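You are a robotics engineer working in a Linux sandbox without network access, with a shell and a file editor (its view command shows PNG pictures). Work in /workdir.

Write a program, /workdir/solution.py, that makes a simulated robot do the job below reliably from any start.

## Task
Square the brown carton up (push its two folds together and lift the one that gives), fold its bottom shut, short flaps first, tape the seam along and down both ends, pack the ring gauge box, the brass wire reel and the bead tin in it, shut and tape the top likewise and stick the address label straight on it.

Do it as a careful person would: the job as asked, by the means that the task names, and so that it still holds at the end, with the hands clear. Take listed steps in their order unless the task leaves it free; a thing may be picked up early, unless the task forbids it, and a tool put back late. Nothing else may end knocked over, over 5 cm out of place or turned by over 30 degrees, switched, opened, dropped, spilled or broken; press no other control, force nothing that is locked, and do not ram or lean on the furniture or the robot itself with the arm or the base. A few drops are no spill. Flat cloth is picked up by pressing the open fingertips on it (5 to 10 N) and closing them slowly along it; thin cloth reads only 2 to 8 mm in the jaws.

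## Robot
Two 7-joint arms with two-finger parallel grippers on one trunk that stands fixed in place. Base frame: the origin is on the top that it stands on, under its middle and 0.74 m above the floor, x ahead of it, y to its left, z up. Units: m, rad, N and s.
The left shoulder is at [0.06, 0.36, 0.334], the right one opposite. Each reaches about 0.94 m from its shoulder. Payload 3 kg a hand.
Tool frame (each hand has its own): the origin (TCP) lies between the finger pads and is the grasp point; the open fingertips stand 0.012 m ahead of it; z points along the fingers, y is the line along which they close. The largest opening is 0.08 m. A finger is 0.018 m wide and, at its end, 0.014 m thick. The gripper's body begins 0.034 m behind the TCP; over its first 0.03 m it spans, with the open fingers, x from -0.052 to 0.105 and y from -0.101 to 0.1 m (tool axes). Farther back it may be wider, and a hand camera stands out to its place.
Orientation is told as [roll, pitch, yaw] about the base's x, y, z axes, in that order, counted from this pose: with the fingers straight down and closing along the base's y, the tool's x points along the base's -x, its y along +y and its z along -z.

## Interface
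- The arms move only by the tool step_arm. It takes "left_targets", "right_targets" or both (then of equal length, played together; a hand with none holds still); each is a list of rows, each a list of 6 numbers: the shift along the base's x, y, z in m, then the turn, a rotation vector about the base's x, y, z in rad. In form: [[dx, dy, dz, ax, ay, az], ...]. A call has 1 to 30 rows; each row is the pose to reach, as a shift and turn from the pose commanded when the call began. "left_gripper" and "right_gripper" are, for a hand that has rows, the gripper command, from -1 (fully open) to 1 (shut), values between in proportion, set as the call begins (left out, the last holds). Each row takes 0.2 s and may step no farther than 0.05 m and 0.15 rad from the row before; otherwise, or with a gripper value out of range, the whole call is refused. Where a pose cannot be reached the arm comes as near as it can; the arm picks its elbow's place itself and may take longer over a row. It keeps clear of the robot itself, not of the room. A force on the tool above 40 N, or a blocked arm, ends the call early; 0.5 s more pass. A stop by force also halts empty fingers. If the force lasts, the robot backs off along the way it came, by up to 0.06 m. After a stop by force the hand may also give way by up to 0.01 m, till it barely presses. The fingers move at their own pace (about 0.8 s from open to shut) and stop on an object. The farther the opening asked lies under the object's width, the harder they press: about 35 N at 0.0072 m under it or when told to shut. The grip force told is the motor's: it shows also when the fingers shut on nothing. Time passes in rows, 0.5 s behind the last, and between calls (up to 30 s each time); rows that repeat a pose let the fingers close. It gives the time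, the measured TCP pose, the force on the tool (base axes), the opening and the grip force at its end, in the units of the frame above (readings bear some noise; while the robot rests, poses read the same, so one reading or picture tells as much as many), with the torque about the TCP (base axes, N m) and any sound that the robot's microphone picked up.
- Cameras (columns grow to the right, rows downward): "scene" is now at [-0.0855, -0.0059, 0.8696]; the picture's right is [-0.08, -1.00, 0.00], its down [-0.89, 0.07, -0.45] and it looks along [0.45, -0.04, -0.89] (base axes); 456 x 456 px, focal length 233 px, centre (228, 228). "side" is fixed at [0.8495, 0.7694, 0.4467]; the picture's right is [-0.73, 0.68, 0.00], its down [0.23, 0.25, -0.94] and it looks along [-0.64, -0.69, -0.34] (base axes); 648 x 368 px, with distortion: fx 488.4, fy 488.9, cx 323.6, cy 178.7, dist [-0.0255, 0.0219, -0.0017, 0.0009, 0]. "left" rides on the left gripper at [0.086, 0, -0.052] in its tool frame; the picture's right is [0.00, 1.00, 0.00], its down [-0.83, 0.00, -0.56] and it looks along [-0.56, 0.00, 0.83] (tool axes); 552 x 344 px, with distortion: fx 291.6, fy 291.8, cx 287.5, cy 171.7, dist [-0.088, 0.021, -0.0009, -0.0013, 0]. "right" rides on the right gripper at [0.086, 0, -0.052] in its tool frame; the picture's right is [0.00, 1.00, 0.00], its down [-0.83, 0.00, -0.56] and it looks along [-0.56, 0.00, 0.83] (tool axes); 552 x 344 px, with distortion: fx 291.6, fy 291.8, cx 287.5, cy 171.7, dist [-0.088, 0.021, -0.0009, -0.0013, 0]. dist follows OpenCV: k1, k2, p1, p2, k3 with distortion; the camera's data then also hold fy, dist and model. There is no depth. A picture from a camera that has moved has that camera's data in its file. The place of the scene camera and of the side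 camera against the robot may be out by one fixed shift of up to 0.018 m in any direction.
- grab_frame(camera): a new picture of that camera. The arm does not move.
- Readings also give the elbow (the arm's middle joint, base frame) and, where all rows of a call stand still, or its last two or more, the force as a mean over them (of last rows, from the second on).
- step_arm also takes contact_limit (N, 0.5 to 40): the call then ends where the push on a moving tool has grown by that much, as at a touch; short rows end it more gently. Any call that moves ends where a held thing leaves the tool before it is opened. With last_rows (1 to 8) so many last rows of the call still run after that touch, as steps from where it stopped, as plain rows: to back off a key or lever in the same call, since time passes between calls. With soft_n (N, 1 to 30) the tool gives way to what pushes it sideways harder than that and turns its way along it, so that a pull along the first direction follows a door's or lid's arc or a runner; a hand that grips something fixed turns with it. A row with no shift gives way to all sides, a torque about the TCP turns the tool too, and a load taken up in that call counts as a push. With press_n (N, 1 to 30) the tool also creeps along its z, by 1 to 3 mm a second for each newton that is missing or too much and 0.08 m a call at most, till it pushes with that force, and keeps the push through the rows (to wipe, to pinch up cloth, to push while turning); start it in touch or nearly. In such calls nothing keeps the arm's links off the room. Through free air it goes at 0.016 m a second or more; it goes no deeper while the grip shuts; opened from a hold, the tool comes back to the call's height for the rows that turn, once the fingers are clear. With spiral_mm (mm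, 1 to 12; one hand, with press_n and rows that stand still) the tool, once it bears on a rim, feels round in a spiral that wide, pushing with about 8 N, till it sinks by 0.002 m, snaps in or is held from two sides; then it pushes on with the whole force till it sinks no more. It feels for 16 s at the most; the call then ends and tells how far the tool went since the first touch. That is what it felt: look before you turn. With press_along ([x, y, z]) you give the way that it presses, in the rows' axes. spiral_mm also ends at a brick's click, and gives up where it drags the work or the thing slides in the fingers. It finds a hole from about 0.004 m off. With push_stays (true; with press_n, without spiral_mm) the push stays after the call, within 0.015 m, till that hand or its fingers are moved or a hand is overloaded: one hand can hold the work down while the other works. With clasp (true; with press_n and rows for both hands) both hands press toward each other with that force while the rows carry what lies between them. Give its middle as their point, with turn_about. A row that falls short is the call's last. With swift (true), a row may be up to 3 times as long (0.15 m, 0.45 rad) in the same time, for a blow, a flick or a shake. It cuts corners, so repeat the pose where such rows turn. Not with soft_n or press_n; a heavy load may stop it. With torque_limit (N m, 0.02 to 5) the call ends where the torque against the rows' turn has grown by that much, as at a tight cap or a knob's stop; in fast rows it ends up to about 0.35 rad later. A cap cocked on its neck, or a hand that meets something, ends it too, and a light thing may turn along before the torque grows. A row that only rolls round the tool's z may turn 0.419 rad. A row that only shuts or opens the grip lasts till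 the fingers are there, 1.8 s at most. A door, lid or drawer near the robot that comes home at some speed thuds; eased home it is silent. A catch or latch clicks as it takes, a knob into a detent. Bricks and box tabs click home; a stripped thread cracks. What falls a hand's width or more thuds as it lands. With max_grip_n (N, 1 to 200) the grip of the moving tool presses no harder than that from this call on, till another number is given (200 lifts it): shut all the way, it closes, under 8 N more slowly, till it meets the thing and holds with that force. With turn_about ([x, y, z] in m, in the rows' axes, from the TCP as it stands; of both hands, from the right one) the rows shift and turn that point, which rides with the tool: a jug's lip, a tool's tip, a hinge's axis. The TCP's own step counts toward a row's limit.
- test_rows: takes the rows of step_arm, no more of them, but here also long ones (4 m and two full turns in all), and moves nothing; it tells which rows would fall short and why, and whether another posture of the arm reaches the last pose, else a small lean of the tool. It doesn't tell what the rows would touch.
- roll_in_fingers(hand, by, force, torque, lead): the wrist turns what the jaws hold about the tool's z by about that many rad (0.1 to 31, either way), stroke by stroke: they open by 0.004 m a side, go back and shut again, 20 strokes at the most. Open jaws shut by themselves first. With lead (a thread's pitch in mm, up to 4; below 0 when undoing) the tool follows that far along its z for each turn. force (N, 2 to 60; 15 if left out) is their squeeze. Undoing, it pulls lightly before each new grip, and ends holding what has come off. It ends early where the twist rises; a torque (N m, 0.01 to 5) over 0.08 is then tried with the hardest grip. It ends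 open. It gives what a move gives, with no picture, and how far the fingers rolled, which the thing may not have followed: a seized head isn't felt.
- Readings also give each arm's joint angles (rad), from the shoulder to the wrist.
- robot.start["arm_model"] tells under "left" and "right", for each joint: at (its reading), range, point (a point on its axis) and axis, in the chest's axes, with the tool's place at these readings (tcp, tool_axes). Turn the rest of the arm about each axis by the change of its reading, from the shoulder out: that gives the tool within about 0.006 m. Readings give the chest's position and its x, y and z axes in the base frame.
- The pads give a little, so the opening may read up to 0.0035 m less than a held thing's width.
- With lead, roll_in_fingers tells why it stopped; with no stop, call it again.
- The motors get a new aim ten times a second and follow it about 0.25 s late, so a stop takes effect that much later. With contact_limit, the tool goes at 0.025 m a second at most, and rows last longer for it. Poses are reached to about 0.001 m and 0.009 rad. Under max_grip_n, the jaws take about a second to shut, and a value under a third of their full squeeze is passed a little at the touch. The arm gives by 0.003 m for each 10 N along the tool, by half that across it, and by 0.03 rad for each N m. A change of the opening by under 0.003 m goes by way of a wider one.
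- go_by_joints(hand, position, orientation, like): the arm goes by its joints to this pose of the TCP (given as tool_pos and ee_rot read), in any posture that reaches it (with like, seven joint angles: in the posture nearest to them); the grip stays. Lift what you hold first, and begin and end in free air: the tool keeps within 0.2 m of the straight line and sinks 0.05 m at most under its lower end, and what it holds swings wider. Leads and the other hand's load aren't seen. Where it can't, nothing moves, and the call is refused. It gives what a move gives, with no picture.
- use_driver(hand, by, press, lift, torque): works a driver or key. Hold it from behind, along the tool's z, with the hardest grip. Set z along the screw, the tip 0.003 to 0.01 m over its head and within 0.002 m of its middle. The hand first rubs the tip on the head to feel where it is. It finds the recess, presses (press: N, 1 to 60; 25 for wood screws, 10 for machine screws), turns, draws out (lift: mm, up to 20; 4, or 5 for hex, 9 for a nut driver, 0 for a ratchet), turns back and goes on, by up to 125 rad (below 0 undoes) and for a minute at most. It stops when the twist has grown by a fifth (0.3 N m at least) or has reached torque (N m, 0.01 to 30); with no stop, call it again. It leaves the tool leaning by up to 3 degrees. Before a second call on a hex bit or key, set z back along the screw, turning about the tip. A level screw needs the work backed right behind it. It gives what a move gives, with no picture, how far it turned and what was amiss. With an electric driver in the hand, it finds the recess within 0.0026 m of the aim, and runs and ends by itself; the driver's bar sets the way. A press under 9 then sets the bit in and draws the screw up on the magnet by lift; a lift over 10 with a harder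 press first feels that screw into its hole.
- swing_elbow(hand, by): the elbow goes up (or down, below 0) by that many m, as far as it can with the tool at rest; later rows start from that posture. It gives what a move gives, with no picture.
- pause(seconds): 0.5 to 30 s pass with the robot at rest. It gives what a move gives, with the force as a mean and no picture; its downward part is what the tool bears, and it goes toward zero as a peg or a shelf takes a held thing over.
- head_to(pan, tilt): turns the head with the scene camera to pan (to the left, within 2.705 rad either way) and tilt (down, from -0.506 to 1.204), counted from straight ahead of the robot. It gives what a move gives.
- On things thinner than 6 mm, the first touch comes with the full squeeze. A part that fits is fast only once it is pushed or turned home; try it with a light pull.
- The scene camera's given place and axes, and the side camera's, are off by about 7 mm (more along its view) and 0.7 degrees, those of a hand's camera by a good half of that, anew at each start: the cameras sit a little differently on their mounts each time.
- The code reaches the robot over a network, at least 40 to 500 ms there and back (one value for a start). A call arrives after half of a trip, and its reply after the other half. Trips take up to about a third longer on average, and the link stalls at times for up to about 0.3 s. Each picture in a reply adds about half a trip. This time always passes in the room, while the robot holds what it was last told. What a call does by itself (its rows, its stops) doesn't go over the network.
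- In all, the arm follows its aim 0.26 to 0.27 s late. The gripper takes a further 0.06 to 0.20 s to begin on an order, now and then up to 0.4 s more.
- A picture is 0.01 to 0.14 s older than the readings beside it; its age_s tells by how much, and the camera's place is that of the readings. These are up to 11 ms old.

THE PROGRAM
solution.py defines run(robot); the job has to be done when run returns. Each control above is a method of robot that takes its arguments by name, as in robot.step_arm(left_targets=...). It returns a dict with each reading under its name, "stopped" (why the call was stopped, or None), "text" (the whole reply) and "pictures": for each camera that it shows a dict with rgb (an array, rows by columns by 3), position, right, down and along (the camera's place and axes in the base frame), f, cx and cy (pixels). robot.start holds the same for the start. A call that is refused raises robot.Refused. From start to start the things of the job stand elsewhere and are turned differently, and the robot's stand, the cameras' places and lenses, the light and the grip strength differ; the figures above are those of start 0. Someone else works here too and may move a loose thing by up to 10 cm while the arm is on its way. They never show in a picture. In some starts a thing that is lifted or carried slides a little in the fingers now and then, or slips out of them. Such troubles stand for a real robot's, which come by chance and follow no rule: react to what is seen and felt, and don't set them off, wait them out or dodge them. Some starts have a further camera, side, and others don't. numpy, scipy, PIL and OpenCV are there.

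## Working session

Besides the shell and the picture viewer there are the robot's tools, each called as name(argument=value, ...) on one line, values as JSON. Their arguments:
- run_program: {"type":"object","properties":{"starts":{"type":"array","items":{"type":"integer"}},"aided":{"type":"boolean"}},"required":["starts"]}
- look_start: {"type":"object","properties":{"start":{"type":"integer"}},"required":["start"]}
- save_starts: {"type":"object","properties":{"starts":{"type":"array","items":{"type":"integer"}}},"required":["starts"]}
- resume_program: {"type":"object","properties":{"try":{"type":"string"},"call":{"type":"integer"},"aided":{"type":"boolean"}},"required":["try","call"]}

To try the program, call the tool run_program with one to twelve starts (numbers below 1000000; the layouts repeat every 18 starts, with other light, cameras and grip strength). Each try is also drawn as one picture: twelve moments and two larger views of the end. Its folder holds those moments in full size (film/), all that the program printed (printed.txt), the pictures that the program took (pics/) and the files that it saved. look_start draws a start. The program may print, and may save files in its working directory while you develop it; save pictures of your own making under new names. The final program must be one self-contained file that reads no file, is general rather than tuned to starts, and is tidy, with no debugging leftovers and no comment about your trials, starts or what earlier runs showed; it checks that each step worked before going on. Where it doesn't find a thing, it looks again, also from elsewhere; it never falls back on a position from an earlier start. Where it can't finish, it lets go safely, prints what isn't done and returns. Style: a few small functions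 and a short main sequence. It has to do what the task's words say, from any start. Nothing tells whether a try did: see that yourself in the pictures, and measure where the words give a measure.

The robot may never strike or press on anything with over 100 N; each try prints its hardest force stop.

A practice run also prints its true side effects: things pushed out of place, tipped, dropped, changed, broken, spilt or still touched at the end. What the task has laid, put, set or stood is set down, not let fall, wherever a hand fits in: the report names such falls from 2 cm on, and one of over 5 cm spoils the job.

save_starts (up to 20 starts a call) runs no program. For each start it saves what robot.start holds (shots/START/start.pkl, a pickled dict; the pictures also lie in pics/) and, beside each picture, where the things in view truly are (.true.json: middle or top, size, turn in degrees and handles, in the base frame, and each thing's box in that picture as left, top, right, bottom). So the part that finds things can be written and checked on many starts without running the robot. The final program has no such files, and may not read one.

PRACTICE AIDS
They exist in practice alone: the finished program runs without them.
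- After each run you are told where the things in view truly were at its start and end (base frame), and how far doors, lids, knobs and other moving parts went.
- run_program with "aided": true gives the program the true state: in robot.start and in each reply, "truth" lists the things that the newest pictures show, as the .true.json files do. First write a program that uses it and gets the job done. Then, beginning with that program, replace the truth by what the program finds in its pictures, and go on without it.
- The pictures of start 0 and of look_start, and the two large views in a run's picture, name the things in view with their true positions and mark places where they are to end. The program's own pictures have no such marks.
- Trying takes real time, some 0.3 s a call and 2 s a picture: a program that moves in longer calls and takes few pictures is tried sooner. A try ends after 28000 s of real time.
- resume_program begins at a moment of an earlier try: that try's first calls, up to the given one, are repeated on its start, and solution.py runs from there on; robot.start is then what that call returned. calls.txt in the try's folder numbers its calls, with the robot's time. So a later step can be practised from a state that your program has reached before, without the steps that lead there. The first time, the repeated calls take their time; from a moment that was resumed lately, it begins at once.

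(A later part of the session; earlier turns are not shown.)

```bash
cd /workdir; cat dev/mk.py; cat dev/aid.py; cat dev/L.sh; python dev/mk.py; tail -5 solution.py
```

```text
"""mk.py [first last memrun memphase] -> solution.py with dev hook ; mk.py final -> plain"""
import sys,glob,pickle
a=sys.argv[1:]; src=''.join(open(f).read() for f in sorted(glob.glob('/workdir/src/*.py')))
if a[:1]!=['final']:
    until=max([int(x[1:]) for x in a if x[0]=='@'],default=0); a=[x for x in a if x[0]!='@']
    fake=tuple(x for x in a if x.startswith('see_')); a=[None if x=='-' else x for x in a if x not in fake]+[None]*4; mem=None
    if a[2]:
        d=glob.glob(f'/workdir/runs/{a[2]}*')[0]; mem=f'{d}/mem_{a[3] or a[0]}.pkl'; print('resume',d.split('/')[-1],until or pickle.load(open(mem,'rb'))['n'])
    src+=f"\nimport sys; sys.path.insert(0,'/workdir/dev'); import aid\nrun=aid.wrap(globals(),{a[0]!r},{a[1]!r},{mem!r},{fake!r},{until})\n"
open('/workdir/solution.py','w').write(src); compile(src,'s','exec')
"""dev hook: logging, phases, truth"""
import numpy as np, pickle, json, traceback, cv2, os, time
np.set_printoptions(precision=4, suppress=True, linewidth=200)
class Spy:
    def __init__(s, robot, n0): s.r = robot; s.n = n0; s.start = robot.start; s.Refused = robot.Refused; s.truth = {}; s.tag = ''; s.last = robot.start; s.until = 0; s.trace = ()
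    def __getattr__(s, name):
        def f(**k):
            try:
                if s.n < s.until:
                    n, nm, r = s.tape.pop(0); assert nm == name and n == s.n, f'replay mismatch at {s.n}: {nm} vs {name}'
                    if isinstance(r, str): raise s.Refused(r)
                else: r = getattr(s.r, name)(**k)
            except Exception as e:
                pickle.dump((s.n, name, str(e)), open('tape.pkl', 'ab')); open('log.txt', 'a').write(f'REFUSED {name} {e}\n'); raise
            pickle.dump((s.n, name, r), open('tape.pkl', 'ab'))
            s.n += 1
            if name == 'grab_frame':
                c = k['camera']; s.truth.update({t['name']: t for t in r.get('truth', [])})
                pickle.dump({'pic': r['pictures'][c], 'truth': r.get('truth'), 'state': {a: b for a, b in s.last.items() if a not in ('pictures', 'truth', 'arm_model')}}, open(f'p{s.n:03d}_{s.tag}_{c}.pkl', 'wb'))
                open('log.txt', 'a').write(f'[{s.n}] pic {c}\n')
            elif 'left_tool_pos' in r:
                s.last = r
                hs = [h for h in ('left', 'right') if h + '_targets' in k or k.get('hand') == h] or ['left', 'right']
                ex = ' '.join(l.replace('hand out of reach, approached as far as the arm can','OOR')[:200] for l in r['text'].split('\n') if not l.startswith(('hardest press', 'left_', 'right_', 'time', 'chest', 'head pan', 'left joints allow', 'right joints allow', 'stops so far', 'stopped', 'truth')))
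                why = (r['stopped'] or '').split(';')[0].replace('the force on the tool ', '').replace(' (the readings are from after the stop)', '')[:90]
                for h in hs:
                    g = lambda key, n: np.round(r[h + key], n).tolist()
                    open('log.txt', 'a').write(f"[{s.n}] {name[:2]}{len(k.get(h+'_targets',[]))} {h[0].upper()} p={g('_tool_pos',4)} F={g('_contact_force',1)} T={g('_torque',1)} o={r[h+'_opening']} q={g('_joint angles',1)} {why} {ex}\n".replace(', ', ' '))
                if s.trace and any(fr.name in s.trace for fr in traceback.extract_stack()):
                    s.truth = {}; s.grab_frame(camera='scene'); open('log.txt', 'a').write(f'      {brief(s.truth)}\n')
            return r
        return f
def truth(rig, cams=('scene', 'left', 'right')):
    rig.robot.truth = {}
    for c in cams:
        if c in ('left', 'right', 'scene') or rig.has_side: rig.robot.grab_frame(camera=c)
    return rig.robot.truth
def brief(T):
    s = ' '.join(f"{n[13:].replace(' flap','').replace('bottom','b').replace('top','t').replace(' wall','W').replace(' ','')}={t['now']:.0f}" for n, t in sorted(T.items()) if 'now' in t)
    c = T.get('brown carton'); i = T.get('brown carton inside')
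    s += ''.join(f" {n.split()[-1]}{T[n]['centre']}/{T[n]['yaw']:.0f}/{T[n]['tilt']}".replace(', ', ',') for n in ('ring gauge box', 'bead tin', 'brass wire reel', 'address label') if n in T and T[n]['centre'][1] > -0.03)
    s += ''.join(f" tin/{T[n]['yaw']:.0f}" for n in ('bead tin',) if n in T)
    return f"{s} {c and (c['centre'], c['yaw'], c['tilt'])} {i and (i['top'], i['yaw'])}"
def peek(rig, tag='', cams=('scene', 'side')):
    T = truth(rig, cams); m = f'   [{rig.robot.n}] {tag} {brief(T)}'; print(m); open('log.txt', 'a').write(m + '\n'); return T
def keep(rig): return {k: [tuple(x) for x in v] if k == 'stages' else v for k, v in rig.__dict__.items() if k not in ('robot', 'state', 'views')}
def load_tape(path):
    f = open(path, 'rb'); out = []
    while True:
        try: out.append(pickle.load(f))
        except EOFError: return out
def wrap(G, first=None, last=None, mem=None, fake=(), until=0):
    def note(m, show=True):
        open('log.txt', 'a').write(m + '\n')
        if show: print(m)
    G['print'] = lambda *a: note(f'!! [{spies[0].n}] ' + ' '.join(map(str, a))[:170]); spies = []
    fit0 = G['fit']
    def fit(views, model, guess, reach, *a):
        P, sc = fit0(views, model, guess, reach, *a); import sys; fr = sys._getframe(1); fr.f_code.co_name[0] == '<' and 'stage' in fr.f_locals and note(f"   stage {tuple(fr.f_locals['stage'])[1:]}", False)
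        note(f"   fit {fr.f_code.co_name} {fr.f_locals.get('name', '')} {P[:3, 3].round(4).tolist()} yaw {G['heading'](P @ G['rz'](90)) - 90:.1f} shear {np.degrees(P[:3, 0] @ P[:3, 1]):.1f} score {sc:.2f}", False)
        return P, sc
    G['fit'] = fit
    def after(name, cams):
        f = G[name]
        def g(rig, *a, **k):
            note(f'-- {name}', False); r = f(rig, *a, **k)
            if cams and rig.aided:
                T = truth(rig, cams); note(f'   [{rig.robot.n}] {name} {brief(T)}', False)
            return r
        g.__name__ = name; G[name] = g
    for n in ('slide', 'give_way', 'look_at_carton', 'fold_long_flaps', 'take_gun', 'tape_seam', 'stow', 'take_label'):
        if n in G: after(n, ('scene',))
    for n in ('pick', 'return_gun', 'push_open', 'fold_short_flaps', 'hold_back_flap', 'let_go'):
        if n in G: after(n, ())
    def run(robot):
        m = pickle.load(open(mem, 'rb')) if mem else {'n': 0, 'vars': {}}
        spy = Spy(robot, m['n']); spies[:] = [spy]; rig = G['Rig'](spy); rig.has_side = 'side' in robot.start.get('pictures', {}); rig.__dict__.update(m['vars']); rig.aided = 'truth' in robot.start; spy.trace = [x[4:] for x in fake]
        if until:
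            spy.until = until; spy.tape = [t for t in load_tape(os.path.dirname(mem) + '/tape.pkl') if t[0] >= m['n']]; rig.state = spy.last = m['state']
        if 'stages' in m['vars']: rig.stages = [G['Standing' if len(x) > 2 else 'Lying'](*x) for x in rig.stages]
        rig.has_side = m['vars'].get('has_side', rig.has_side)
        steps = G['STEPS']; names = [f.__name__.split('_')[0] + ('2' if f in steps[:i] else '') for i, f in enumerate(steps)]
        try:
            for f, nm in list(zip(steps, names))[names.index(first) if first else 0: names.index(last) + 1 if last else None]:
                pickle.dump({'n': spy.n, 'state': rig.state, 'vars': keep(rig)}, open(f'mem_{nm}.pkl', 'wb'))
                spy.tag = nm; print(f'{nm}@{spy.n}', end=' '); open('log.txt', 'a').write(f'== {nm}\n'); ok = G['attempt'](rig, f); G['require'](ok, 'gave up')
            pickle.dump({'n': spy.n, 'state': rig.state, 'vars': keep(rig)}, open('mem_end.pkl', 'wb')); print('== end at call', spy.n)
        except Exception as e:
            print(f'FAILED at call {spy.n}:', repr(e)[:300], ' <- '.join(f'{f.name}:{f.lineno}' for f in traceback.extract_tb(e.__traceback__)[::-1][:5]))
        if last != 'collect': peek(rig, 'final')
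    return run
L () 
{ 
    awk -v a=$2 -v b=$3 '{ if (match($0,/^ *\[[0-9]+\]/)) {n=substr($0,RSTART,RLENGTH); gsub(/[^0-9]/,"",n)}; if (n+0>=a && n+0<=b && $0 !~ /\] pic/) print}' $1/log.txt | cut -c1-${4:-210}
}
            return
    print('the carton is packed, taped and labelled')

import sys; sys.path.insert(0,'/workdir/dev'); import aid
run=aid.wrap(globals(),None,None,None,(),0)
```

run_program(starts=[3,4,139], aided=true)

```text
start 3: the program ran to its end; ended at 293 s after 147 calls; force stops 0; side effects: kit gun was pushed out of place; picture: runs/060_start3/film.png
truly, at the start (base frame, m): ring gauge box middle [0.057, 0.128, 0.019], turned 179.0 degrees; brown carton inside top [0.051, -0.185, 0.079], turned -90.0 degrees; brass wire reel middle [0.101, 0.212, 0.017], turned 179.0 degrees; bead tin middle [0.015, 0.214, 0.018], turned 179.0 degrees; address label middle [0.27, 0.08, 0.075], turned -90.0 degrees; carton leaflet middle [0.516, -0.26, 0.133], turned -90.0 degrees; label feeder middle [0.296, 0.08, 0.038], turned -90.0 degrees; brown carton back top flap middle [0.185, -0.335, 0.011], turned to 0.0 degrees (shut 90.0, open 0.0)
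truly, at the end (base frame, m): brown carton middle [0.096, -0.185, 0.002], turned -90.0 degrees; ring gauge box middle [0.057, 0.128, 0.019], turned 179.0 degrees; brown carton inside top [0.051, -0.185, 0.079], turned -90.0 degrees; brass wire reel middle [0.101, 0.212, 0.017], turned 179.0 degrees; bead tin middle [0.015, 0.214, 0.018], turned 179.0 degrees; address label middle [0.27, 0.08, 0.075], turned -90.0 degrees; carton leaflet middle [0.6, -0.759, 0.133], turned -90.0 degrees; red tape gun middle [0.221, -0.643, 0.029], turned 49.0 degrees
truly, parts that move: brown carton back top flap turns from 90 (shut) to 0 (open) degrees: 0 at the start, 0 to 0 on the way, 0 at the end; brown carton front top flap turns from 90 (shut) to 0 (open) degrees: 0 at the start, 0 to 0 on the way, 0 at the end; brown carton left top flap turns from 90 (shut) to 0 (open) degrees: 0 at the start, 0 to 0 on the way, 0 at the end; brown carton left wall turns from 90 (shut) to 0 (open) degrees: 2 at the start, 2 to 2 on the way, 2 at the end; brown carton right top flap turns from 90 (shut) to 0 (open) degrees: -0 at the start, -0 to -0 on the way, -0 at the end; brown carton right wall turns from 90 (shut) to 0 (open) degrees: 2 at the start, 2 to 2 on the way, 2 at the end; brown carton back wall turns from 90 (shut) to 0 (open) degrees: 178 at the start, 178 to 178 on the way, 178 at the end; brown carton back bottom flap turns from 90 (shut) to 0 (open) degrees: 0 at the start, 0 to 0 on the way, 0 at the end
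survey@0 make@5 !! [63] make_room: the right hand fell short
!! [88] make_room: the right hand fell short
!! [113] make_room: the right hand fell short
!! [138] make_room: the right hand fell short
FAILED at call 145: Trouble('gave up') require:37 <- run:86
   [147] final  box[0.057,0.128,0.019]/179/0 tin[0.015,0.214,0.018]/179/0 reel[0.101,0.212,0.017]/179/0 label[0.27,0.08,0.075]/-90/0 tin/179 ([0.096, -0.185, 0.002], -90.0, 0) ([0.051, -0.185, 0.079], -90.0)

start 4: the program ran to its end; ended at 622 s after 256 calls; force stops 1, the hardest at 40 N; side effects: kit gun was pushed out of place; picture: runs/060_start4/film.png
truly, at the start (base frame, m): brown carton middle [0.083, -0.171, 0.002], turned -103.0 degrees; ring gauge box middle [0.086, 0.197, 0.019], turned 1.0 degrees; brown carton inside top [0.04, -0.161, 0.079], turned -103.0 degrees; brass wire reel middle [0.046, 0.11, 0.017], turned 1.0 degrees; bead tin middle [0.132, 0.113, 0.018], turned 1.0 degrees; address label middle [0.25, 0.057, 0.075], turned -105.0 degrees; carton leaflet middle [0.513, -0.234, 0.133], turned -82.0 degrees; label feeder middle [0.275, 0.05, 0.038], turned -105.0 degrees; red tape gun middle [0.145, -0.546, 0.029], turned -3.0 degrees; brown carton back top flap middle [0.137, -0.337, 0.011], turned to 0.0 degrees (shut 90.0, open 0.0); brown carton front top flap middle [0.17, -0.19, 0.002], turned to 0.0 degrees (shut 90.0, open 0.0)
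truly, at the end (base frame, m): brown carton middle [0.427, -0.093, 0.127], turned -73.0 degrees; ring gauge box middle [0.117, 0.193, 0.019], turned 0.0 degrees; brass wire reel middle [0.075, 0.107, 0.017], turned 0.0 degrees; bead tin middle [0.161, 0.108, 0.018], turned 0.0 degrees; address label middle [0.25, 0.057, 0.075], turned -105.0 degrees; carton leaflet middle [0.601, -0.76, 0.133], turned -90.0 degrees; red tape gun middle [0.217, -0.641, 0.029], turned 48.0 degrees; folded purple t-shirt middle [0.24, 0.672, 0.031], turned -89.0 degrees; folded purple t-shirt middle [0.249, 0.677, 0.01], turned -91.0 degrees; brown carton right bottom flap middle [0.522, -0.137, 0.174], turned to 88.2 degrees (shut 90.0, open 0.0)
truly, parts that move: brown carton back top flap turns from 90 (shut) to 0 (open) degrees: 0 at the start, -1.1 to 2.8 on the way, 0 at the end; brown carton front top flap turns from 90 (shut) to 0 (open) degrees: 0 at the start, -0.9 to 5.1 on the way, 1.4 at the end; brown carton left top flap turns from 90 (shut) to 0 (open) degrees: 0 at the start, 0 to 0.4 on the way, 0.3 at the end; brown carton left wall turns from 90 (shut) to 0 (open) degrees: 2 at the start, 2 to 135 on the way, 88.6 at the end; brown carton right top flap turns from 90 (shut) to 0 (open) degrees: -0 at the start, -0 to -0 on the way, -0 at the end; brown carton back wall turns from 90 (shut) to 0 (open) degrees: 178 at the start, 45 to 178 on the way, 91.4 at the end; brown carton right bottom flap turns from 90 (shut) to 0 (open) degrees: -0 at the start, -0 to 118.9 on the way, 88.2 at the end; brown carton back bottom flap turns from 90 (shut) to 0 (open) degrees: 0 at the start, -1.4 to 90.3 on the way, 52.7 at the end
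survey@0 make@5 square@73 stand@125 shut@143 !! [170] shut_and_tape: the long flaps are not held down
!! [201] shut_and_tape: the long flaps are not held down
!! [204] letting go: a move was stopped in row 1 (left hand): the force on the tool passed its limit at 40 N (the readings are from after the stop); the commanded pose is now the 
!! [218] shut_and_tape: the right hand fell short
!! [246] shut_and_tape: the long flaps are not held down
FAILED at call 254: Trouble('gave up') require:37 <- run:86
   [256] final rightb=88 rightW=89 box[0.117,0.193,0.019]/0/0 tin[0.161,0.108,0.018]/0/0 reel[0.075,0.107,0.017]/0/0 label[0.25,0.057,0.075]/-105/0 tin/0 ([0.427, -0.093, 0.127], -73.0, 90) ([0.501, -0.07, 0.171], -73.0)

start 139: the program ran to its end; ended at 1026 s after 431 calls; force stops 0; side effects: none; picture: runs/060_start139/film.png
truly, at the start (base frame, m): brown carton middle [0.153, 0.143, 0.002], turned 96.0 degrees; ring gauge box middle [0.213, -0.097, 0.019], turned -18.0 degrees; brown carton inside top [0.197, 0.148, 0.079], turned 96.0 degrees; brass wire reel middle [0.147, -0.165, 0.017], turned -18.0 degrees; bead tin middle [0.228, -0.192, 0.018], turned -18.0 degrees; address label middle [0.008, -0.171, 0.075], turned 67.0 degrees
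truly, at the end (base frame, m): brown carton middle [0.165, 0.152, 0.053], turned 79.0 degrees; address label middle [0.27, 0.118, 0.105], turned -10.0 degrees; brown carton right wall middle [0.26, 0.246, 0.052], turned to 87.5 degrees (shut 90.0, open 0.0); brown carton right top flap middle [0.255, 0.208, 0.099], turned to 89.9 degrees (shut 90.0, open 0.0)
truly, parts that move: brown carton back bottom flap turns from 90 (shut) to 0 (open) degrees: 0 at the start, -1.5 to 90.3 on the way, 90 at the end; brown carton right bottom flap turns from 90 (shut) to 0 (open) degrees: -0 at the start, -0 to 116.6 on the way, 89.7 at the end; brown carton front bottom flap turns from 90 (shut) to 0 (open) degrees: 0 at the start, -1.5 to 90.3 on the way, 89.9 at the end; brown carton left bottom flap turns from 90 (shut) to 0 (open) degrees: 0 at the start, 0 to 116.3 on the way, 89.7 at the end; brown carton back wall turns from 90 (shut) to 0 (open) degrees: 178 at the start, 45 to 178 on the way, 92.5 at the end; brown carton left wall turns from 90 (shut) to 0 (open) degrees: 2 at the start, 2 to 135 on the way, 87.5 at the end; brown carton back top flap turns from 90 (shut) to 0 (open) degrees: 0 at the start, -130.3 to 90.3 on the way, 90.2 at the end; brown carton left top flap turns from 90 (shut) to 0 (open) degrees: 0 at the start, 0 to 115.3 on the way, 89.9 at the end
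survey@0 make@5 square@5 stand@51 shut@70 !! [107] fetch_gun: a move was stopped in row 9 (left hand): the held thing left the tool; the commanded pose is now the measured one
lay@158 stand2@180 splay@199 pack@222 !! [236] pack: a move was stopped in row 7 (right hand): the held thing left the tool; the commanded pose is now the measured one
shut2@318 stick@397 put@429 == end at call 429
   [431] final rightt=90 rightW=88 box[0.257,0.136,0.019]/167/0 tin[0.286,0.13,0.048]/81/0 reel[0.223,0.141,0.047]/115/0 label[0.27,0.118,0.105]/-10/0 tin/81 ([0.165, 0.152, 0.053], 79.0, 90) ([0.24, 0.137, 0.008], 79.0)
```

```bash
cd /workdir; cp -r src /tmp/src_060; cd runs; . ../dev/L.sh; L 060_start3 0 92 230
```

```text
== survey
[1] st9 L p=[0.3622 0.2711 0.3857] F=[-0.6 0.5 1.0] T=[0.0 0.0 0.0] o=0.0798 q=[0.2 -0.2 -0.0 2.2 0.2 2.0 0.2]  
[1] st9 R p=[0.3657 -0.2688 0.3838] F=[-0.8 0.0 -0.1] T=[-0.0 -0.0 0.0] o=0.0802 q=[0.0 -0.2 0.1 2.2 0.2 2.0 0.2]  
   fit survey  [0.3441, 0.2721, 0.482] yaw -89.5 shear 0.0 score 0.93
   fit survey  [0.3459, -0.266, 0.4781] yaw -90.4 shear -0.0 score 1.00
   fit best_place flat carton [0.1015, -0.0271, 0.0] yaw -181.9 shear -0.0 score 0.34
   fit best_place flat carton [0.0905, -0.1867, -0.0] yaw -179.2 shear -0.0 score 0.53
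   fit best_place tape gun [-0.0119, -0.0689, 0.029] yaw -267.4 shear -0.0 score 0.13
   fit best_place tape gun [0.2803, -0.6087, 0.029] yaw -170.5 shear -0.0 score 0.90
   fit best_place address label [0.2694, 0.0785, 0.075] yaw -180.0 shear 0.0 score 1.03
   fit best_place address label [0.2677, 0.082, 0.075] yaw -179.7 shear -0.0 score 0.62
   fit best_place tray [0.0578, 0.1716, 0.012] yaw -90.7 shear 0.0 score 0.75
   fit best_place tray [0.0507, 0.1078, 0.012] yaw -185.3 shear 0.0 score 0.32
== make
   fit make_room  [0.4562, 0.0, 0.0] yaw -10.0 shear -0.0 score 0.15
-- slide
[6] st10 L p=[0.4519 0.5186 0.3278] F=[-0.1 -0.4 -0.8] T=[0.0 -0.1 0.0] o=0.0798 q=[-0.1 -0.4 -0.3 2.5 -0.1 1.1 0.1]  
[6] st10 R p=[0.4511 -0.5206 0.328] F=[1.1 0.8 0.5] T=[-0.0 0.0 -0.0] o=0.0802 q=[-0.2 -0.4 -0.2 2.5 -0.1 1.1 0.0]  
[7] go0 L p=[0.4502 0.5171 0.3302] F=[-0.7 -0.6 -0.1] T=[0.0 0.0 0.0] o=0.0798 q=[-0.4 -0.4 0.0 2.5 0.0 1.0 -0.0]  
[8] st7 R p=[0.4638 -0.298 0.3624] F=[0.6 0.3 0.6] T=[0.0 0.0 0.0] o=0.0802 q=[0.0 -0.1 0.1 2.1 0.1 1.7 0.1]  
   fit best_place leaflet [0.5145, -0.2585, 0.0] yaw -180.0 shear 0.0 score 0.82
[10] st3 R p=[0.4689 -0.2283 0.3119] F=[-0.2 0.4 -0.8] T=[0.0 0.0 0.0] o=0.0802 q=[0.1 -0.0 0.2 2.1 0.1 1.6 0.2]  
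   fit glance leaflet [0.5154, -0.2587, 0.0] yaw -180.1 shear 0.0 score 0.81
   fit glance leaflet [0.3768, -0.2397, 0.0] yaw 0.4 shear -0.0 score 0.30
[12] st8 R p=[0.4487 -0.5185 0.3286] F=[0.9 0.0 0.0] T=[0.0 -0.0 0.0] o=0.0802 q=[-0.2 -0.4 -0.2 2.5 -0.1 1.0 0.0]  
[13] st30 R p=[0.5071 -0.0401 0.2894] F=[0.2 0.1 -0.6] T=[-0.0 -0.0 0.0] o=0.0401 q=[0.6 0.9 0.5 1.3 -1.1 2.5 -1.1]  
[14] st6 R p=[0.5071 -0.0365 0.1575] F=[-0.3 0.2 -0.4] T=[0.0 0.0 -0.0] o=0.0401 q=[0.7 1.1 0.4 1.2 -1.1 2.4 -1.0]  
[15] st6 R p=[0.5082 -0.0647 0.1597] F=[-0.6 0.1 0.5] T=[0.0 -0.0 -0.0] o=0.0401 q=[0.6 1.1 0.5 1.3 -1.1 2.4 -1.0]  
[16] st5 R p=[0.5075 -0.065 0.1596] F=[1.1 0.6 0.4] T=[-0.3 0.0 0.3] o=0.003 q=[0.6 1.0 0.5 1.3 -1.1 2.4 -1.0]  
[17] st30 R p=[0.5824 -0.5069 0.1598] F=[0.4 1.3 1.2] T=[0.4 -0.0 -0.0] o=0.003 q=[-0.1 0.6 0.2 2.1 -1.5 1.7 -1.0]  
[18] st4 R p=[0.5931 -0.5637 0.1596] F=[-0.8 3.5 5.9] T=[0.0 0.0 0.0] o=0.003 q=[-0.2 0.6 0.2 2.1 -1.6 1.7 -1.0]  
[19] st5 R p=[0.5931 -0.5637 0.1596] F=[-0.7 0.9 0.6] T=[0.0 0.0 -0.0] o=0.03 q=[-0.2 0.6 0.2 2.1 -1.6 1.7 -1.0]  
[20] st5 R p=[0.5924 -0.524 0.2888] F=[-0.3 -0.5 -1.4] T=[-0.0 -0.0 0.0] o=0.03 q=[-0.1 0.3 0.2 2.2 -1.5 1.7 -1.2]  
[21] st30 R p=[0.4531 -0.5183 0.3258] F=[1.0 -0.6 0.0] T=[0.0 -0.0 0.0] o=0.0799 q=[-0.3 -0.4 -0.0 2.5 -0.1 1.0 -0.0]  
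[22] st1 R p=[0.4503 -0.5172 0.3297] F=[0.2 0.5 -0.5] T=[0.0 -0.0 0.0] o=0.0799 q=[-0.3 -0.4 -0.1 2.5 -0.0 1.0 0.0]  
[23] st7 R p=[0.4827 -0.7841 0.3054] F=[-0.1 -0.6 1.2] T=[0.0 -0.0 -0.0] o=0.0799 q=[-0.5 0.4 -0.3 1.6 0.0 1.5 -0.8]  
   fit glance leaflet [0.6011, -0.7586, 0.0] yaw -179.3 shear 0.0 score 0.77
   fit glance leaflet [0.4592, -0.732, 0.0] yaw -8.5 shear -0.0 score 0.17
[25] st7 R p=[0.4474 -0.5144 0.3262] F=[0.8 0.3 0.3] T=[-0.0 -0.0 0.0] o=0.0799 q=[-0.3 -0.4 -0.1 2.5 -0.0 1.0 0.0]  
   [26] slide backt=0 box[0.057,0.128,0.019]/179/0 tin[0.015,0.214,0.018]/179/0 reel[0.101,0.212,0.017]/179/0 label[0.27,0.08,0.075]/-90/0 tin/179 ([0.096, -0.185, 0.002], -90.0, 0) ([0.051, -0.185, 0.079], -90.0)
-- slide
[27] st1 L p=[0.45 0.5172 0.33] F=[0.8 0.7 0.0] T=[-0.0 -0.0 0.0] o=0.0798 q=[-0.4 -0.4 0.0 2.5 0.0 1.0 -0.0]  
[27] st1 R p=[0.4504 -0.5172 0.3307] F=[-0.6 -0.4 0.4] T=[0.1 -0.0 0.0] o=0.0799 q=[-0.3 -0.4 -0.1 2.5 -0.0 1.1 0.0]  
[28] st11 R p=[0.2699 -0.6404 0.3048] F=[0.6 1.0 -0.5] T=[0.0 0.1 0.0] o=0.0799 q=[-0.4 -0.1 -0.3 2.3 -0.4 1.8 -0.6]  
   fit glance tape gun [0.2803, -0.6091, 0.029] yaw -170.3 shear 0.0 score 0.84
   fit glance tape gun [-0.042, -0.5563, 0.029] yaw 2.8 shear 0.0 score 0.24
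[30] st11 R p=[0.4476 -0.5174 0.3298] F=[0.0 0.7 -0.6] T=[-0.0 -0.0 0.0] o=0.0799 q=[-0.3 -0.4 -0.1 2.5 -0.0 1.0 0.0]  
[31] st14 R p=[0.1724 -0.586 0.0918] F=[-0.1 0.4 0.3] T=[0.0 0.0 0.0] o=0.0355 q=[-0.7 -0.0 -0.5 2.8 0.0 0.9 0.0]  
[32] st5 R p=[0.1712 -0.5723 0.0721] F=[-0.4 -0.4 0.6] T=[0.0 -0.0 0.0] o=0.0355 q=[-0.6 0.0 -0.4 2.9 0.1 0.8 0.0]  
[33] st28 R p=[0.2326 -0.6089 0.069] F=[-1.6 -4.7 15.9] T=[-0.1 0.0 -0.0] o=0.0357 q=[-0.5 0.2 -0.4 2.7 -0.2 0.8 -0.2]  
[34] st6 R p=[0.249 -0.6144 0.2375] F=[0.1 -0.3 -0.4] T=[0.0 0.0 -0.0] o=0.0354 q=[-0.5 -0.3 -0.3 2.6 -0.3 1.3 -0.2]  
[35] st7 R p=[0.4486 -0.515 0.3298] F=[-0.3 -0.6 0.0] T=[-0.0 0.0 0.0] o=0.0796 q=[-0.3 -0.4 -0.1 2.5 -0.0 1.1 0.0]  
[36] st10 R p=[0.3083 -0.6958 0.3201] F=[-0.5 -0.4 0.1] T=[-0.0 0.0 -0.0] o=0.0796 q=[-0.4 0.0 -0.3 2.1 -0.4 1.7 -0.7]  
   fit glance tape gun [0.3426, -0.5764, 0.029] yaw -136.3 shear 0.0 score 0.81
   fit glance tape gun [0.0596, -0.7519, 0.029] yaw 48.3 shear 0.0 score 0.24
[38] st10 R p=[0.4506 -0.5178 0.3296] F=[0.3 -0.3 -0.1] T=[-0.0 -0.0 0.0] o=0.0796 q=[-0.3 -0.4 -0.1 2.5 -0.0 1.0 0.1]  
[39] st11 R p=[0.2401 -0.6143 0.0939] F=[-0.5 0.4 0.1] T=[-0.0 0.0 0.0] o=0.0347 q=[-0.5 0.1 -0.4 2.7 -0.2 0.9 -0.2]  
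[40] st6 R p=[0.2291 -0.6116 0.0695] F=[0.5 -0.5 -0.1] T=[0.0 -0.0 0.0] o=0.0347 q=[-0.5 0.2 -0.4 2.7 -0.2 0.8 -0.2]  
[41] st10 R p=[0.2348 -0.6092 0.0691] F=[1.7 -5.0 15.0] T=[0.2 -0.2 -0.0] o=0.0347 q=[-0.5 0.2 -0.4 2.7 -0.2 0.8 -0.2]  
[42] st6 R p=[0.2469 -0.6142 0.2362] F=[-0.7 0.3 -1.0] T=[0.0 0.0 -0.0] o=0.0348 q=[-0.5 -0.3 -0.4 2.6 -0.3 1.3 -0.2]  
[43] st7 R p=[0.4541 -0.516 0.3288] F=[-0.3 -0.1 -0.3] T=[0.0 -0.0 0.0] o=0.0801 q=[-0.2 -0.4 -0.1 2.5 -0.1 1.0 0.0]  
[44] st10 R p=[0.305 -0.6965 0.3229] F=[-0.4 -1.9 0.6] T=[-0.0 0.0 0.0] o=0.0801 q=[-0.4 0.0 -0.4 2.1 -0.4 1.7 -0.7]  
   fit glance tape gun [0.3443, -0.5705, 0.029] yaw -134.2 shear 0.0 score 0.80
   fit glance tape gun [0.0686, -0.7558, 0.029] yaw 50.7 shear 0.0 score 0.24
[46] st10 R p=[0.4484 -0.5122 0.3276] F=[0.6 -0.4 -0.2] T=[0.0 0.0 0.0] o=0.0801 q=[-0.2 -0.4 -0.1 2.5 -0.1 1.0 0.1]  
[47] st11 R p=[0.2445 -0.6189 0.0913] F=[0.6 0.3 -0.8] T=[-0.0 0.0 0.0] o=0.0357 q=[-0.5 0.1 -0.4 2.6 -0.2 0.9 -0.2]  
[48] st6 R p=[0.2325 -0.6075 0.0724] F=[-0.1 -0.5 -0.4] T=[0.0 -0.0 -0.0] o=0.0357 q=[-0.5 0.2 -0.4 2.7 -0.2 0.8 -0.2]  
[49] st9 R p=[0.2349 -0.6094 0.069] F=[1.8 -5.6 16.1] T=[-0.0 -0.1 -0.0] o=0.0355 q=[-0.5 0.2 -0.4 2.7 -0.2 0.8 -0.2]  
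[50] st6 R p=[0.2457 -0.6131 0.2372] F=[-0.3 -0.9 -0.5] T=[0.0 0.0 -0.0] o=0.0358 q=[-0.4 -0.3 -0.4 2.6 -0.3 1.3 -0.2]  
[51] st7 R p=[0.4518 -0.5151 0.3295] F=[0.0 0.3 0.3] T=[-0.0 0.0 0.0] o=0.08 q=[-0.2 -0.4 -0.1 2.5 -0.1 1.1 0.1]  
[52] st10 R p=[0.3072 -0.6984 0.3215] F=[0.5 0.3 0.1] T=[0.0 0.0 0.0] o=0.08 q=[-0.4 0.0 -0.4 2.1 -0.4 1.7 -0.7]  
   fit glance tape gun [0.3441, -0.5648, 0.029] yaw -130.8 shear -0.0 score 0.80
   fit glance tape gun [0.0706, -0.7502, 0.029] yaw 50.6 shear -0.0 score 0.24
[54] st10 R p=[0.4482 -0.514 0.3279] F=[0.3 -0.9 -0.4] T=[0.0 0.0 -0.0] o=0.08 q=[-0.2 -0.4 -0.1 2.5 -0.1 1.0 0.1]  
   [55] slide backt=0 rightt=-0 box[0.057,0.128,0.019]/179/0 tin[0.015,0.214,0.018]/179/0 reel[0.101,0.212,0.017]/179/0 label[0.27,0.08,0.075]/-90/0 tin/179 ([0.096, -0.185, 0.002], -90.0, 0) ([0.051, -0.185, 0.079], -90.0)
-- slide
[56] st1 L p=[0.4506 0.5162 0.33] F=[-0.2 0.1 -0.1] T=[0.0 0.0 -0.0] o=0.0798 q=[-0.4 -0.4 0.0 2.5 0.0 1.0 -0.0]  
[56] st1 R p=[0.4507 -0.5181 0.3297] F=[-0.1 0.7 0.6] T=[0.0 -0.0 -0.0] o=0.08 q=[-0.2 -0.4 -0.1 2.5 -0.1 1.1 0.1]  
[57] st12 L p=[0.2396 0.1697 0.2648] F=[-0.3 -0.3 0.4] T=[0.0 0.0 0.0] o=0.0798 q=[0.0 -0.1 0.4 2.5 0.4 1.8 0.3]  
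   fit glance tray [0.0578, 0.1714, 0.012] yaw -180.8 shear 0.0 score 0.78
   fit glance tray [0.0577, 0.1714, 0.012] yaw -0.8 shear 0.0 score 0.78
[59] st12 L p=[0.446 0.5193 0.3311] F=[0.4 0.5 -0.1] T=[0.0 -0.0 0.0] o=0.0798 q=[-0.4 -0.4 -0.0 2.5 0.0 1.1 -0.0]  
[60] st21 R p=[0.2407 0.1738 0.2628] F=[0.2 -0.1 0.1] T=[-0.0 -0.0 0.0] o=0.08 q=[0.6 0.5 0.5 1.7 0.6 1.6 0.8]  
[61] go0 R p=[0.2409 0.1737 0.2628] F=[0.4 0.9 0.1] T=[-0.0 0.0 0.0] o=0.08 q=[1.1 0.5 -0.1 1.7 0.9 1.7 0.7]  
   fit glance brass wire reel [0.0978, 0.2126, 0.017] yaw 19.7 shear 0.0 score 0.91
   fit glance brass wire reel [0.0979, 0.2127, 0.017] yaw -159.8 shear 0.0 score 0.91
   fit glance bead tin [0.0115, 0.2144, 0.018] yaw 28.9 shear -0.0 score 0.93
   fit glance bead tin [0.0115, 0.2144, 0.018] yaw -151.2 shear 0.0 score 0.93
   fit glance ring gauge box [0.0545, 0.1279, 0.019] yaw -0.8 shear -0.0 score 0.87
   fit glance ring gauge box [0.0545, 0.1278, 0.019] yaw -180.6 shear 0.0 score 0.87
[63] st21 R p=[0.1407 0.1673 0.2117] F=[1.2 0.3 0.5] T=[0.0 -0.0 0.0] o=0.0 q=[1.2 0.2 0.0 2.1 0.7 1.2 -0.2]  right OOR: row 12 (row 12: the arm would meet the other arm; short by 0.013 m and 0.122 rad)
!! [63] make_room: the right hand fell short
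-- let_go
[64] st5 R p=[0.1408 0.1673 0.2116] F=[-0.6 0.4 -0.3] T=[-0.0 0.0 0.0] o=0.0162 q=[1.2 0.2 0.0 2.1 0.7 1.2 -0.2]  
[65] st8 R p=[0.1711 0.1655 0.3004] F=[0.1 -0.1 0.5] T=[-0.0 0.0 0.0] o=0.0162 q=[1.1 0.1 0.0 2.0 0.6 1.3 -0.1]  
[66] st5 L p=[0.4463 0.5188 0.3313] F=[0.4 1.0 0.4] T=[-0.0 0.0 -0.0] o=0.0798 q=[-0.4 -0.4 -0.0 2.5 0.0 1.1 -0.0]  
[67] st6 L p=[0.4475 0.5194 0.4092] F=[-0.4 0.1 0.0] T=[0.0 0.0 0.0] o=0.0798 q=[-0.4 -0.4 -0.0 2.3 0.0 1.3 -0.0]  
[68] st21 R p=[0.4482 -0.5166 0.3286] F=[-0.9 0.2 0.6] T=[0.0 0.0 -0.0] o=0.0798 q=[0.3 -0.5 -0.6 2.5 -0.3 1.1 0.2]  
[69] go0 R p=[0.4503 -0.5167 0.33] F=[0.3 -0.6 0.7] T=[0.0 -0.0 -0.0] o=0.0798 q=[-0.4 -0.4 0.0 2.5 0.0 1.0 -0.0]  
[70] st2 L p=[0.4499 0.5172 0.3318] F=[0.8 0.4 0.2] T=[-0.0 0.0 -0.0] o=0.0798 q=[-0.4 -0.4 0.0 2.5 0.0 1.1 0.0]  
   fit make_room  [0.4562, 0.0, 0.0] yaw -10.0 shear -0.0 score 0.15
-- slide
[71] st1 L p=[0.4505 0.5174 0.3297] F=[0.5 0.3 -0.9] T=[-0.0 -0.0 -0.0] o=0.0798 q=[-0.4 -0.4 -0.0 2.5 0.0 1.0 -0.0]  
[71] st1 R p=[0.4494 -0.5174 0.3302] F=[0.1 0.2 -0.1] T=[-0.0 0.0 0.0] o=0.0798 q=[-0.4 -0.4 0.0 2.5 0.0 1.0 -0.0]  
[72] st7 R p=[0.4813 -0.7832 0.3028] F=[0.4 0.0 0.5] T=[0.0 0.0 -0.0] o=0.0798 q=[-0.6 0.4 -0.2 1.6 -0.0 1.5 -0.8]  
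   fit glance leaflet [0.6014, -0.7589, 0.0] yaw -179.2 shear 0.0 score 0.75
   fit glance leaflet [0.4608, -0.7335, 0.0] yaw -7.9 shear 0.0 score 0.17
[74] st7 R p=[0.4501 -0.5175 0.3306] F=[0.7 -0.4 -0.8] T=[0.0 0.0 0.0] o=0.0798 q=[-0.4 -0.4 0.0 2.5 0.0 1.0 0.0]  
   [75] slide  box[0.057,0.128,0.019]/179/0 tin[0.015,0.214,0.018]/179/0 reel[0.101,0.212,0.017]/179/0 label[0.27,0.08,0.075]/-90/0 tin/179 ([0.096, -0.185, 0.002], -90.0, 0) ([0.051, -0.185, 0.079], -90.0)
-- slide
[76] st1 L p=[0.4504 0.5175 0.3308] F=[-0.4 -0.4 0.8] T=[-0.0 0.0 0.0] o=0.0798 q=[-0.4 -0.4 -0.0 2.5 0.0 1.0 0.0]  
[76] st1 R p=[0.4504 -0.5181 0.3288] F=[-0.2 1.1 0.5] T=[-0.0 0.0 0.0] o=0.0798 q=[-0.4 -0.4 0.0 2.5 0.0 1.1 -0.0]  
[77] st10 R p=[0.3101 -0.6962 0.3216] F=[0.8 0.2 -1.6] T=[-0.0 -0.0 0.0] o=0.0798 q=[-0.6 0.0 -0.2 2.1 -0.4 1.7 -0.7]  
   fit glance tape gun [0.3437, -0.5651, 0.029] yaw -130.7 shear -0.0 score 0.80
   fit glance tape gun [0.0705, -0.7512, 0.029] yaw 51.1 shear -0.0 score 0.24
[79] st10 R p=[0.4505 -0.5164 0.3266] F=[0.1 0.3 -0.4] T=[0.0 0.0 0.0] o=0.0798 q=[-0.4 -0.4 0.0 2.5 -0.0 1.0 0.0]  
   [80] slide rightt=-0 box[0.057,0.128,0.019]/179/0 tin[0.015,0.214,0.018]/179/0 reel[0.101,0.212,0.017]/179/0 label[0.27,0.08,0.075]/-90/0 tin/179 ([0.096, -0.185, 0.002], -90.0, 0) ([0.051, -0.185, 0.079], -90.0)
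-- slide
[81] st1 L p=[0.4511 0.5165 0.3295] F=[-0.5 0.5 0.3] T=[0.0 -0.0 -0.0] o=0.0798 q=[-0.4 -0.4 0.0 2.5 0.0 1.0 0.0]  
[81] st1 R p=[0.4499 -0.5176 0.3298] F=[0.1 0.1 -0.2] T=[-0.0 0.0 0.0] o=0.0798 q=[-0.4 -0.4 0.0 2.5 0.0 1.0 -0.0]  
[82] st12 L p=[0.237 0.1722 0.2677] F=[0.0 -0.1 0.1] T=[-0.0 -0.0 0.0] o=0.0798 q=[0.0 -0.2 0.4 2.5 0.4 1.8 0.3]  
   fit glance tray [0.0578, 0.1714, 0.012] yaw -0.8 shear 0.0 score 0.78
   fit glance tray [0.0578, 0.1713, 0.012] yaw -180.8 shear 0.0 score 0.78
[84] st12 L p=[0.4536 0.5166 0.3305] F=[0.1 0.2 0.0] T=[0.0 0.0 0.0] o=0.0798 q=[-0.4 -0.4 0.0 2.5 0.0 1.0 -0.0]  
[85] st21 R p=[0.239 0.1717 0.269] F=[-0.3 -0.3 -0.4] T=[-0.0 0.0 0.0] o=0.0798 q=[0.4 0.6 0.7 1.8 0.6 1.6 0.9]  
[86] go0 R p=[0.239 0.1717 0.2692] F=[-0.5 0.0 1.0] T=[0.0 -0.0 0.0] o=0.0798 q=[1.1 0.5 -0.1 1.7 0.9 1.7 0.7]  
   fit glance brass wire reel [0.098, 0.213, 0.017] yaw -51.2 shear -0.0 score 0.91
   fit glance brass wire reel [0.098, 0.213, 0.017] yaw -231.4 shear -0.0 score 0.91
   fit glance bead tin [0.0116, 0.2143, 0.018] yaw -234.0 shear -0.0 score 0.93
   fit glance bead tin [0.0115, 0.2144, 0.018] yaw -53.5 shear -0.0 score 0.93
   fit glance ring gauge box [0.0549, 0.128, 0.019] yaw -0.6 shear 0.0 score 0.88
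   fit glance ring gauge box [0.0547, 0.128, 0.019] yaw -180.7 shear 0.0 score 0.88
[88] st26 R p=[0.1657 0.1715 0.2352] F=[-0.5 0.0 0.1] T=[0.0 -0.0 -0.0] o=0.0001 q=[1.2 0.2 -0.0 2.0 0.6 1.2 0.3]  right OOR: row 9 (row 9: the arm would meet the other arm; short by 0.007 m and 0.07 rad)
!! [88] make_room: the right hand fell short
-- let_go
[89] st5 R p=[0.1657 0.1715 0.2352] F=[0.3 0.2 0.0] T=[0.0 0.0 -0.0] o=0.0161 q=[1.2 0.2 -0.0 2.0 0.6 1.2 0.3]  
[90] st7 R p=[0.1679 0.1713 0.2405] F=[0.5 0.7 -0.1] T=[0.0 0.0 0.0] o=0.0161 q=[1.2 0.2 -0.0 2.0 0.6 1.2 0.3]  right OOR: row 1 (row 1: the arm would meet the other arm; short by 0.009 m and 0.0 rad)
[91] st5 L p=[0.4539 0.5159 0.3302] F=[0.8 0.0 0.7] T=[0.0 0.0 0.0] o=0.0798 q=[-0.4 -0.4 0.0 2.5 0.0 1.0 -0.0]  
[92] st6 L p=[0.4512 0.5156 0.4091] F=[0.6 0.3 0.6] T=[0.0 -0.0 0.0] o=0.0798 q=[-0.4 -0.4 0.0 2.3 0.0 1.3 -0.0]  
```

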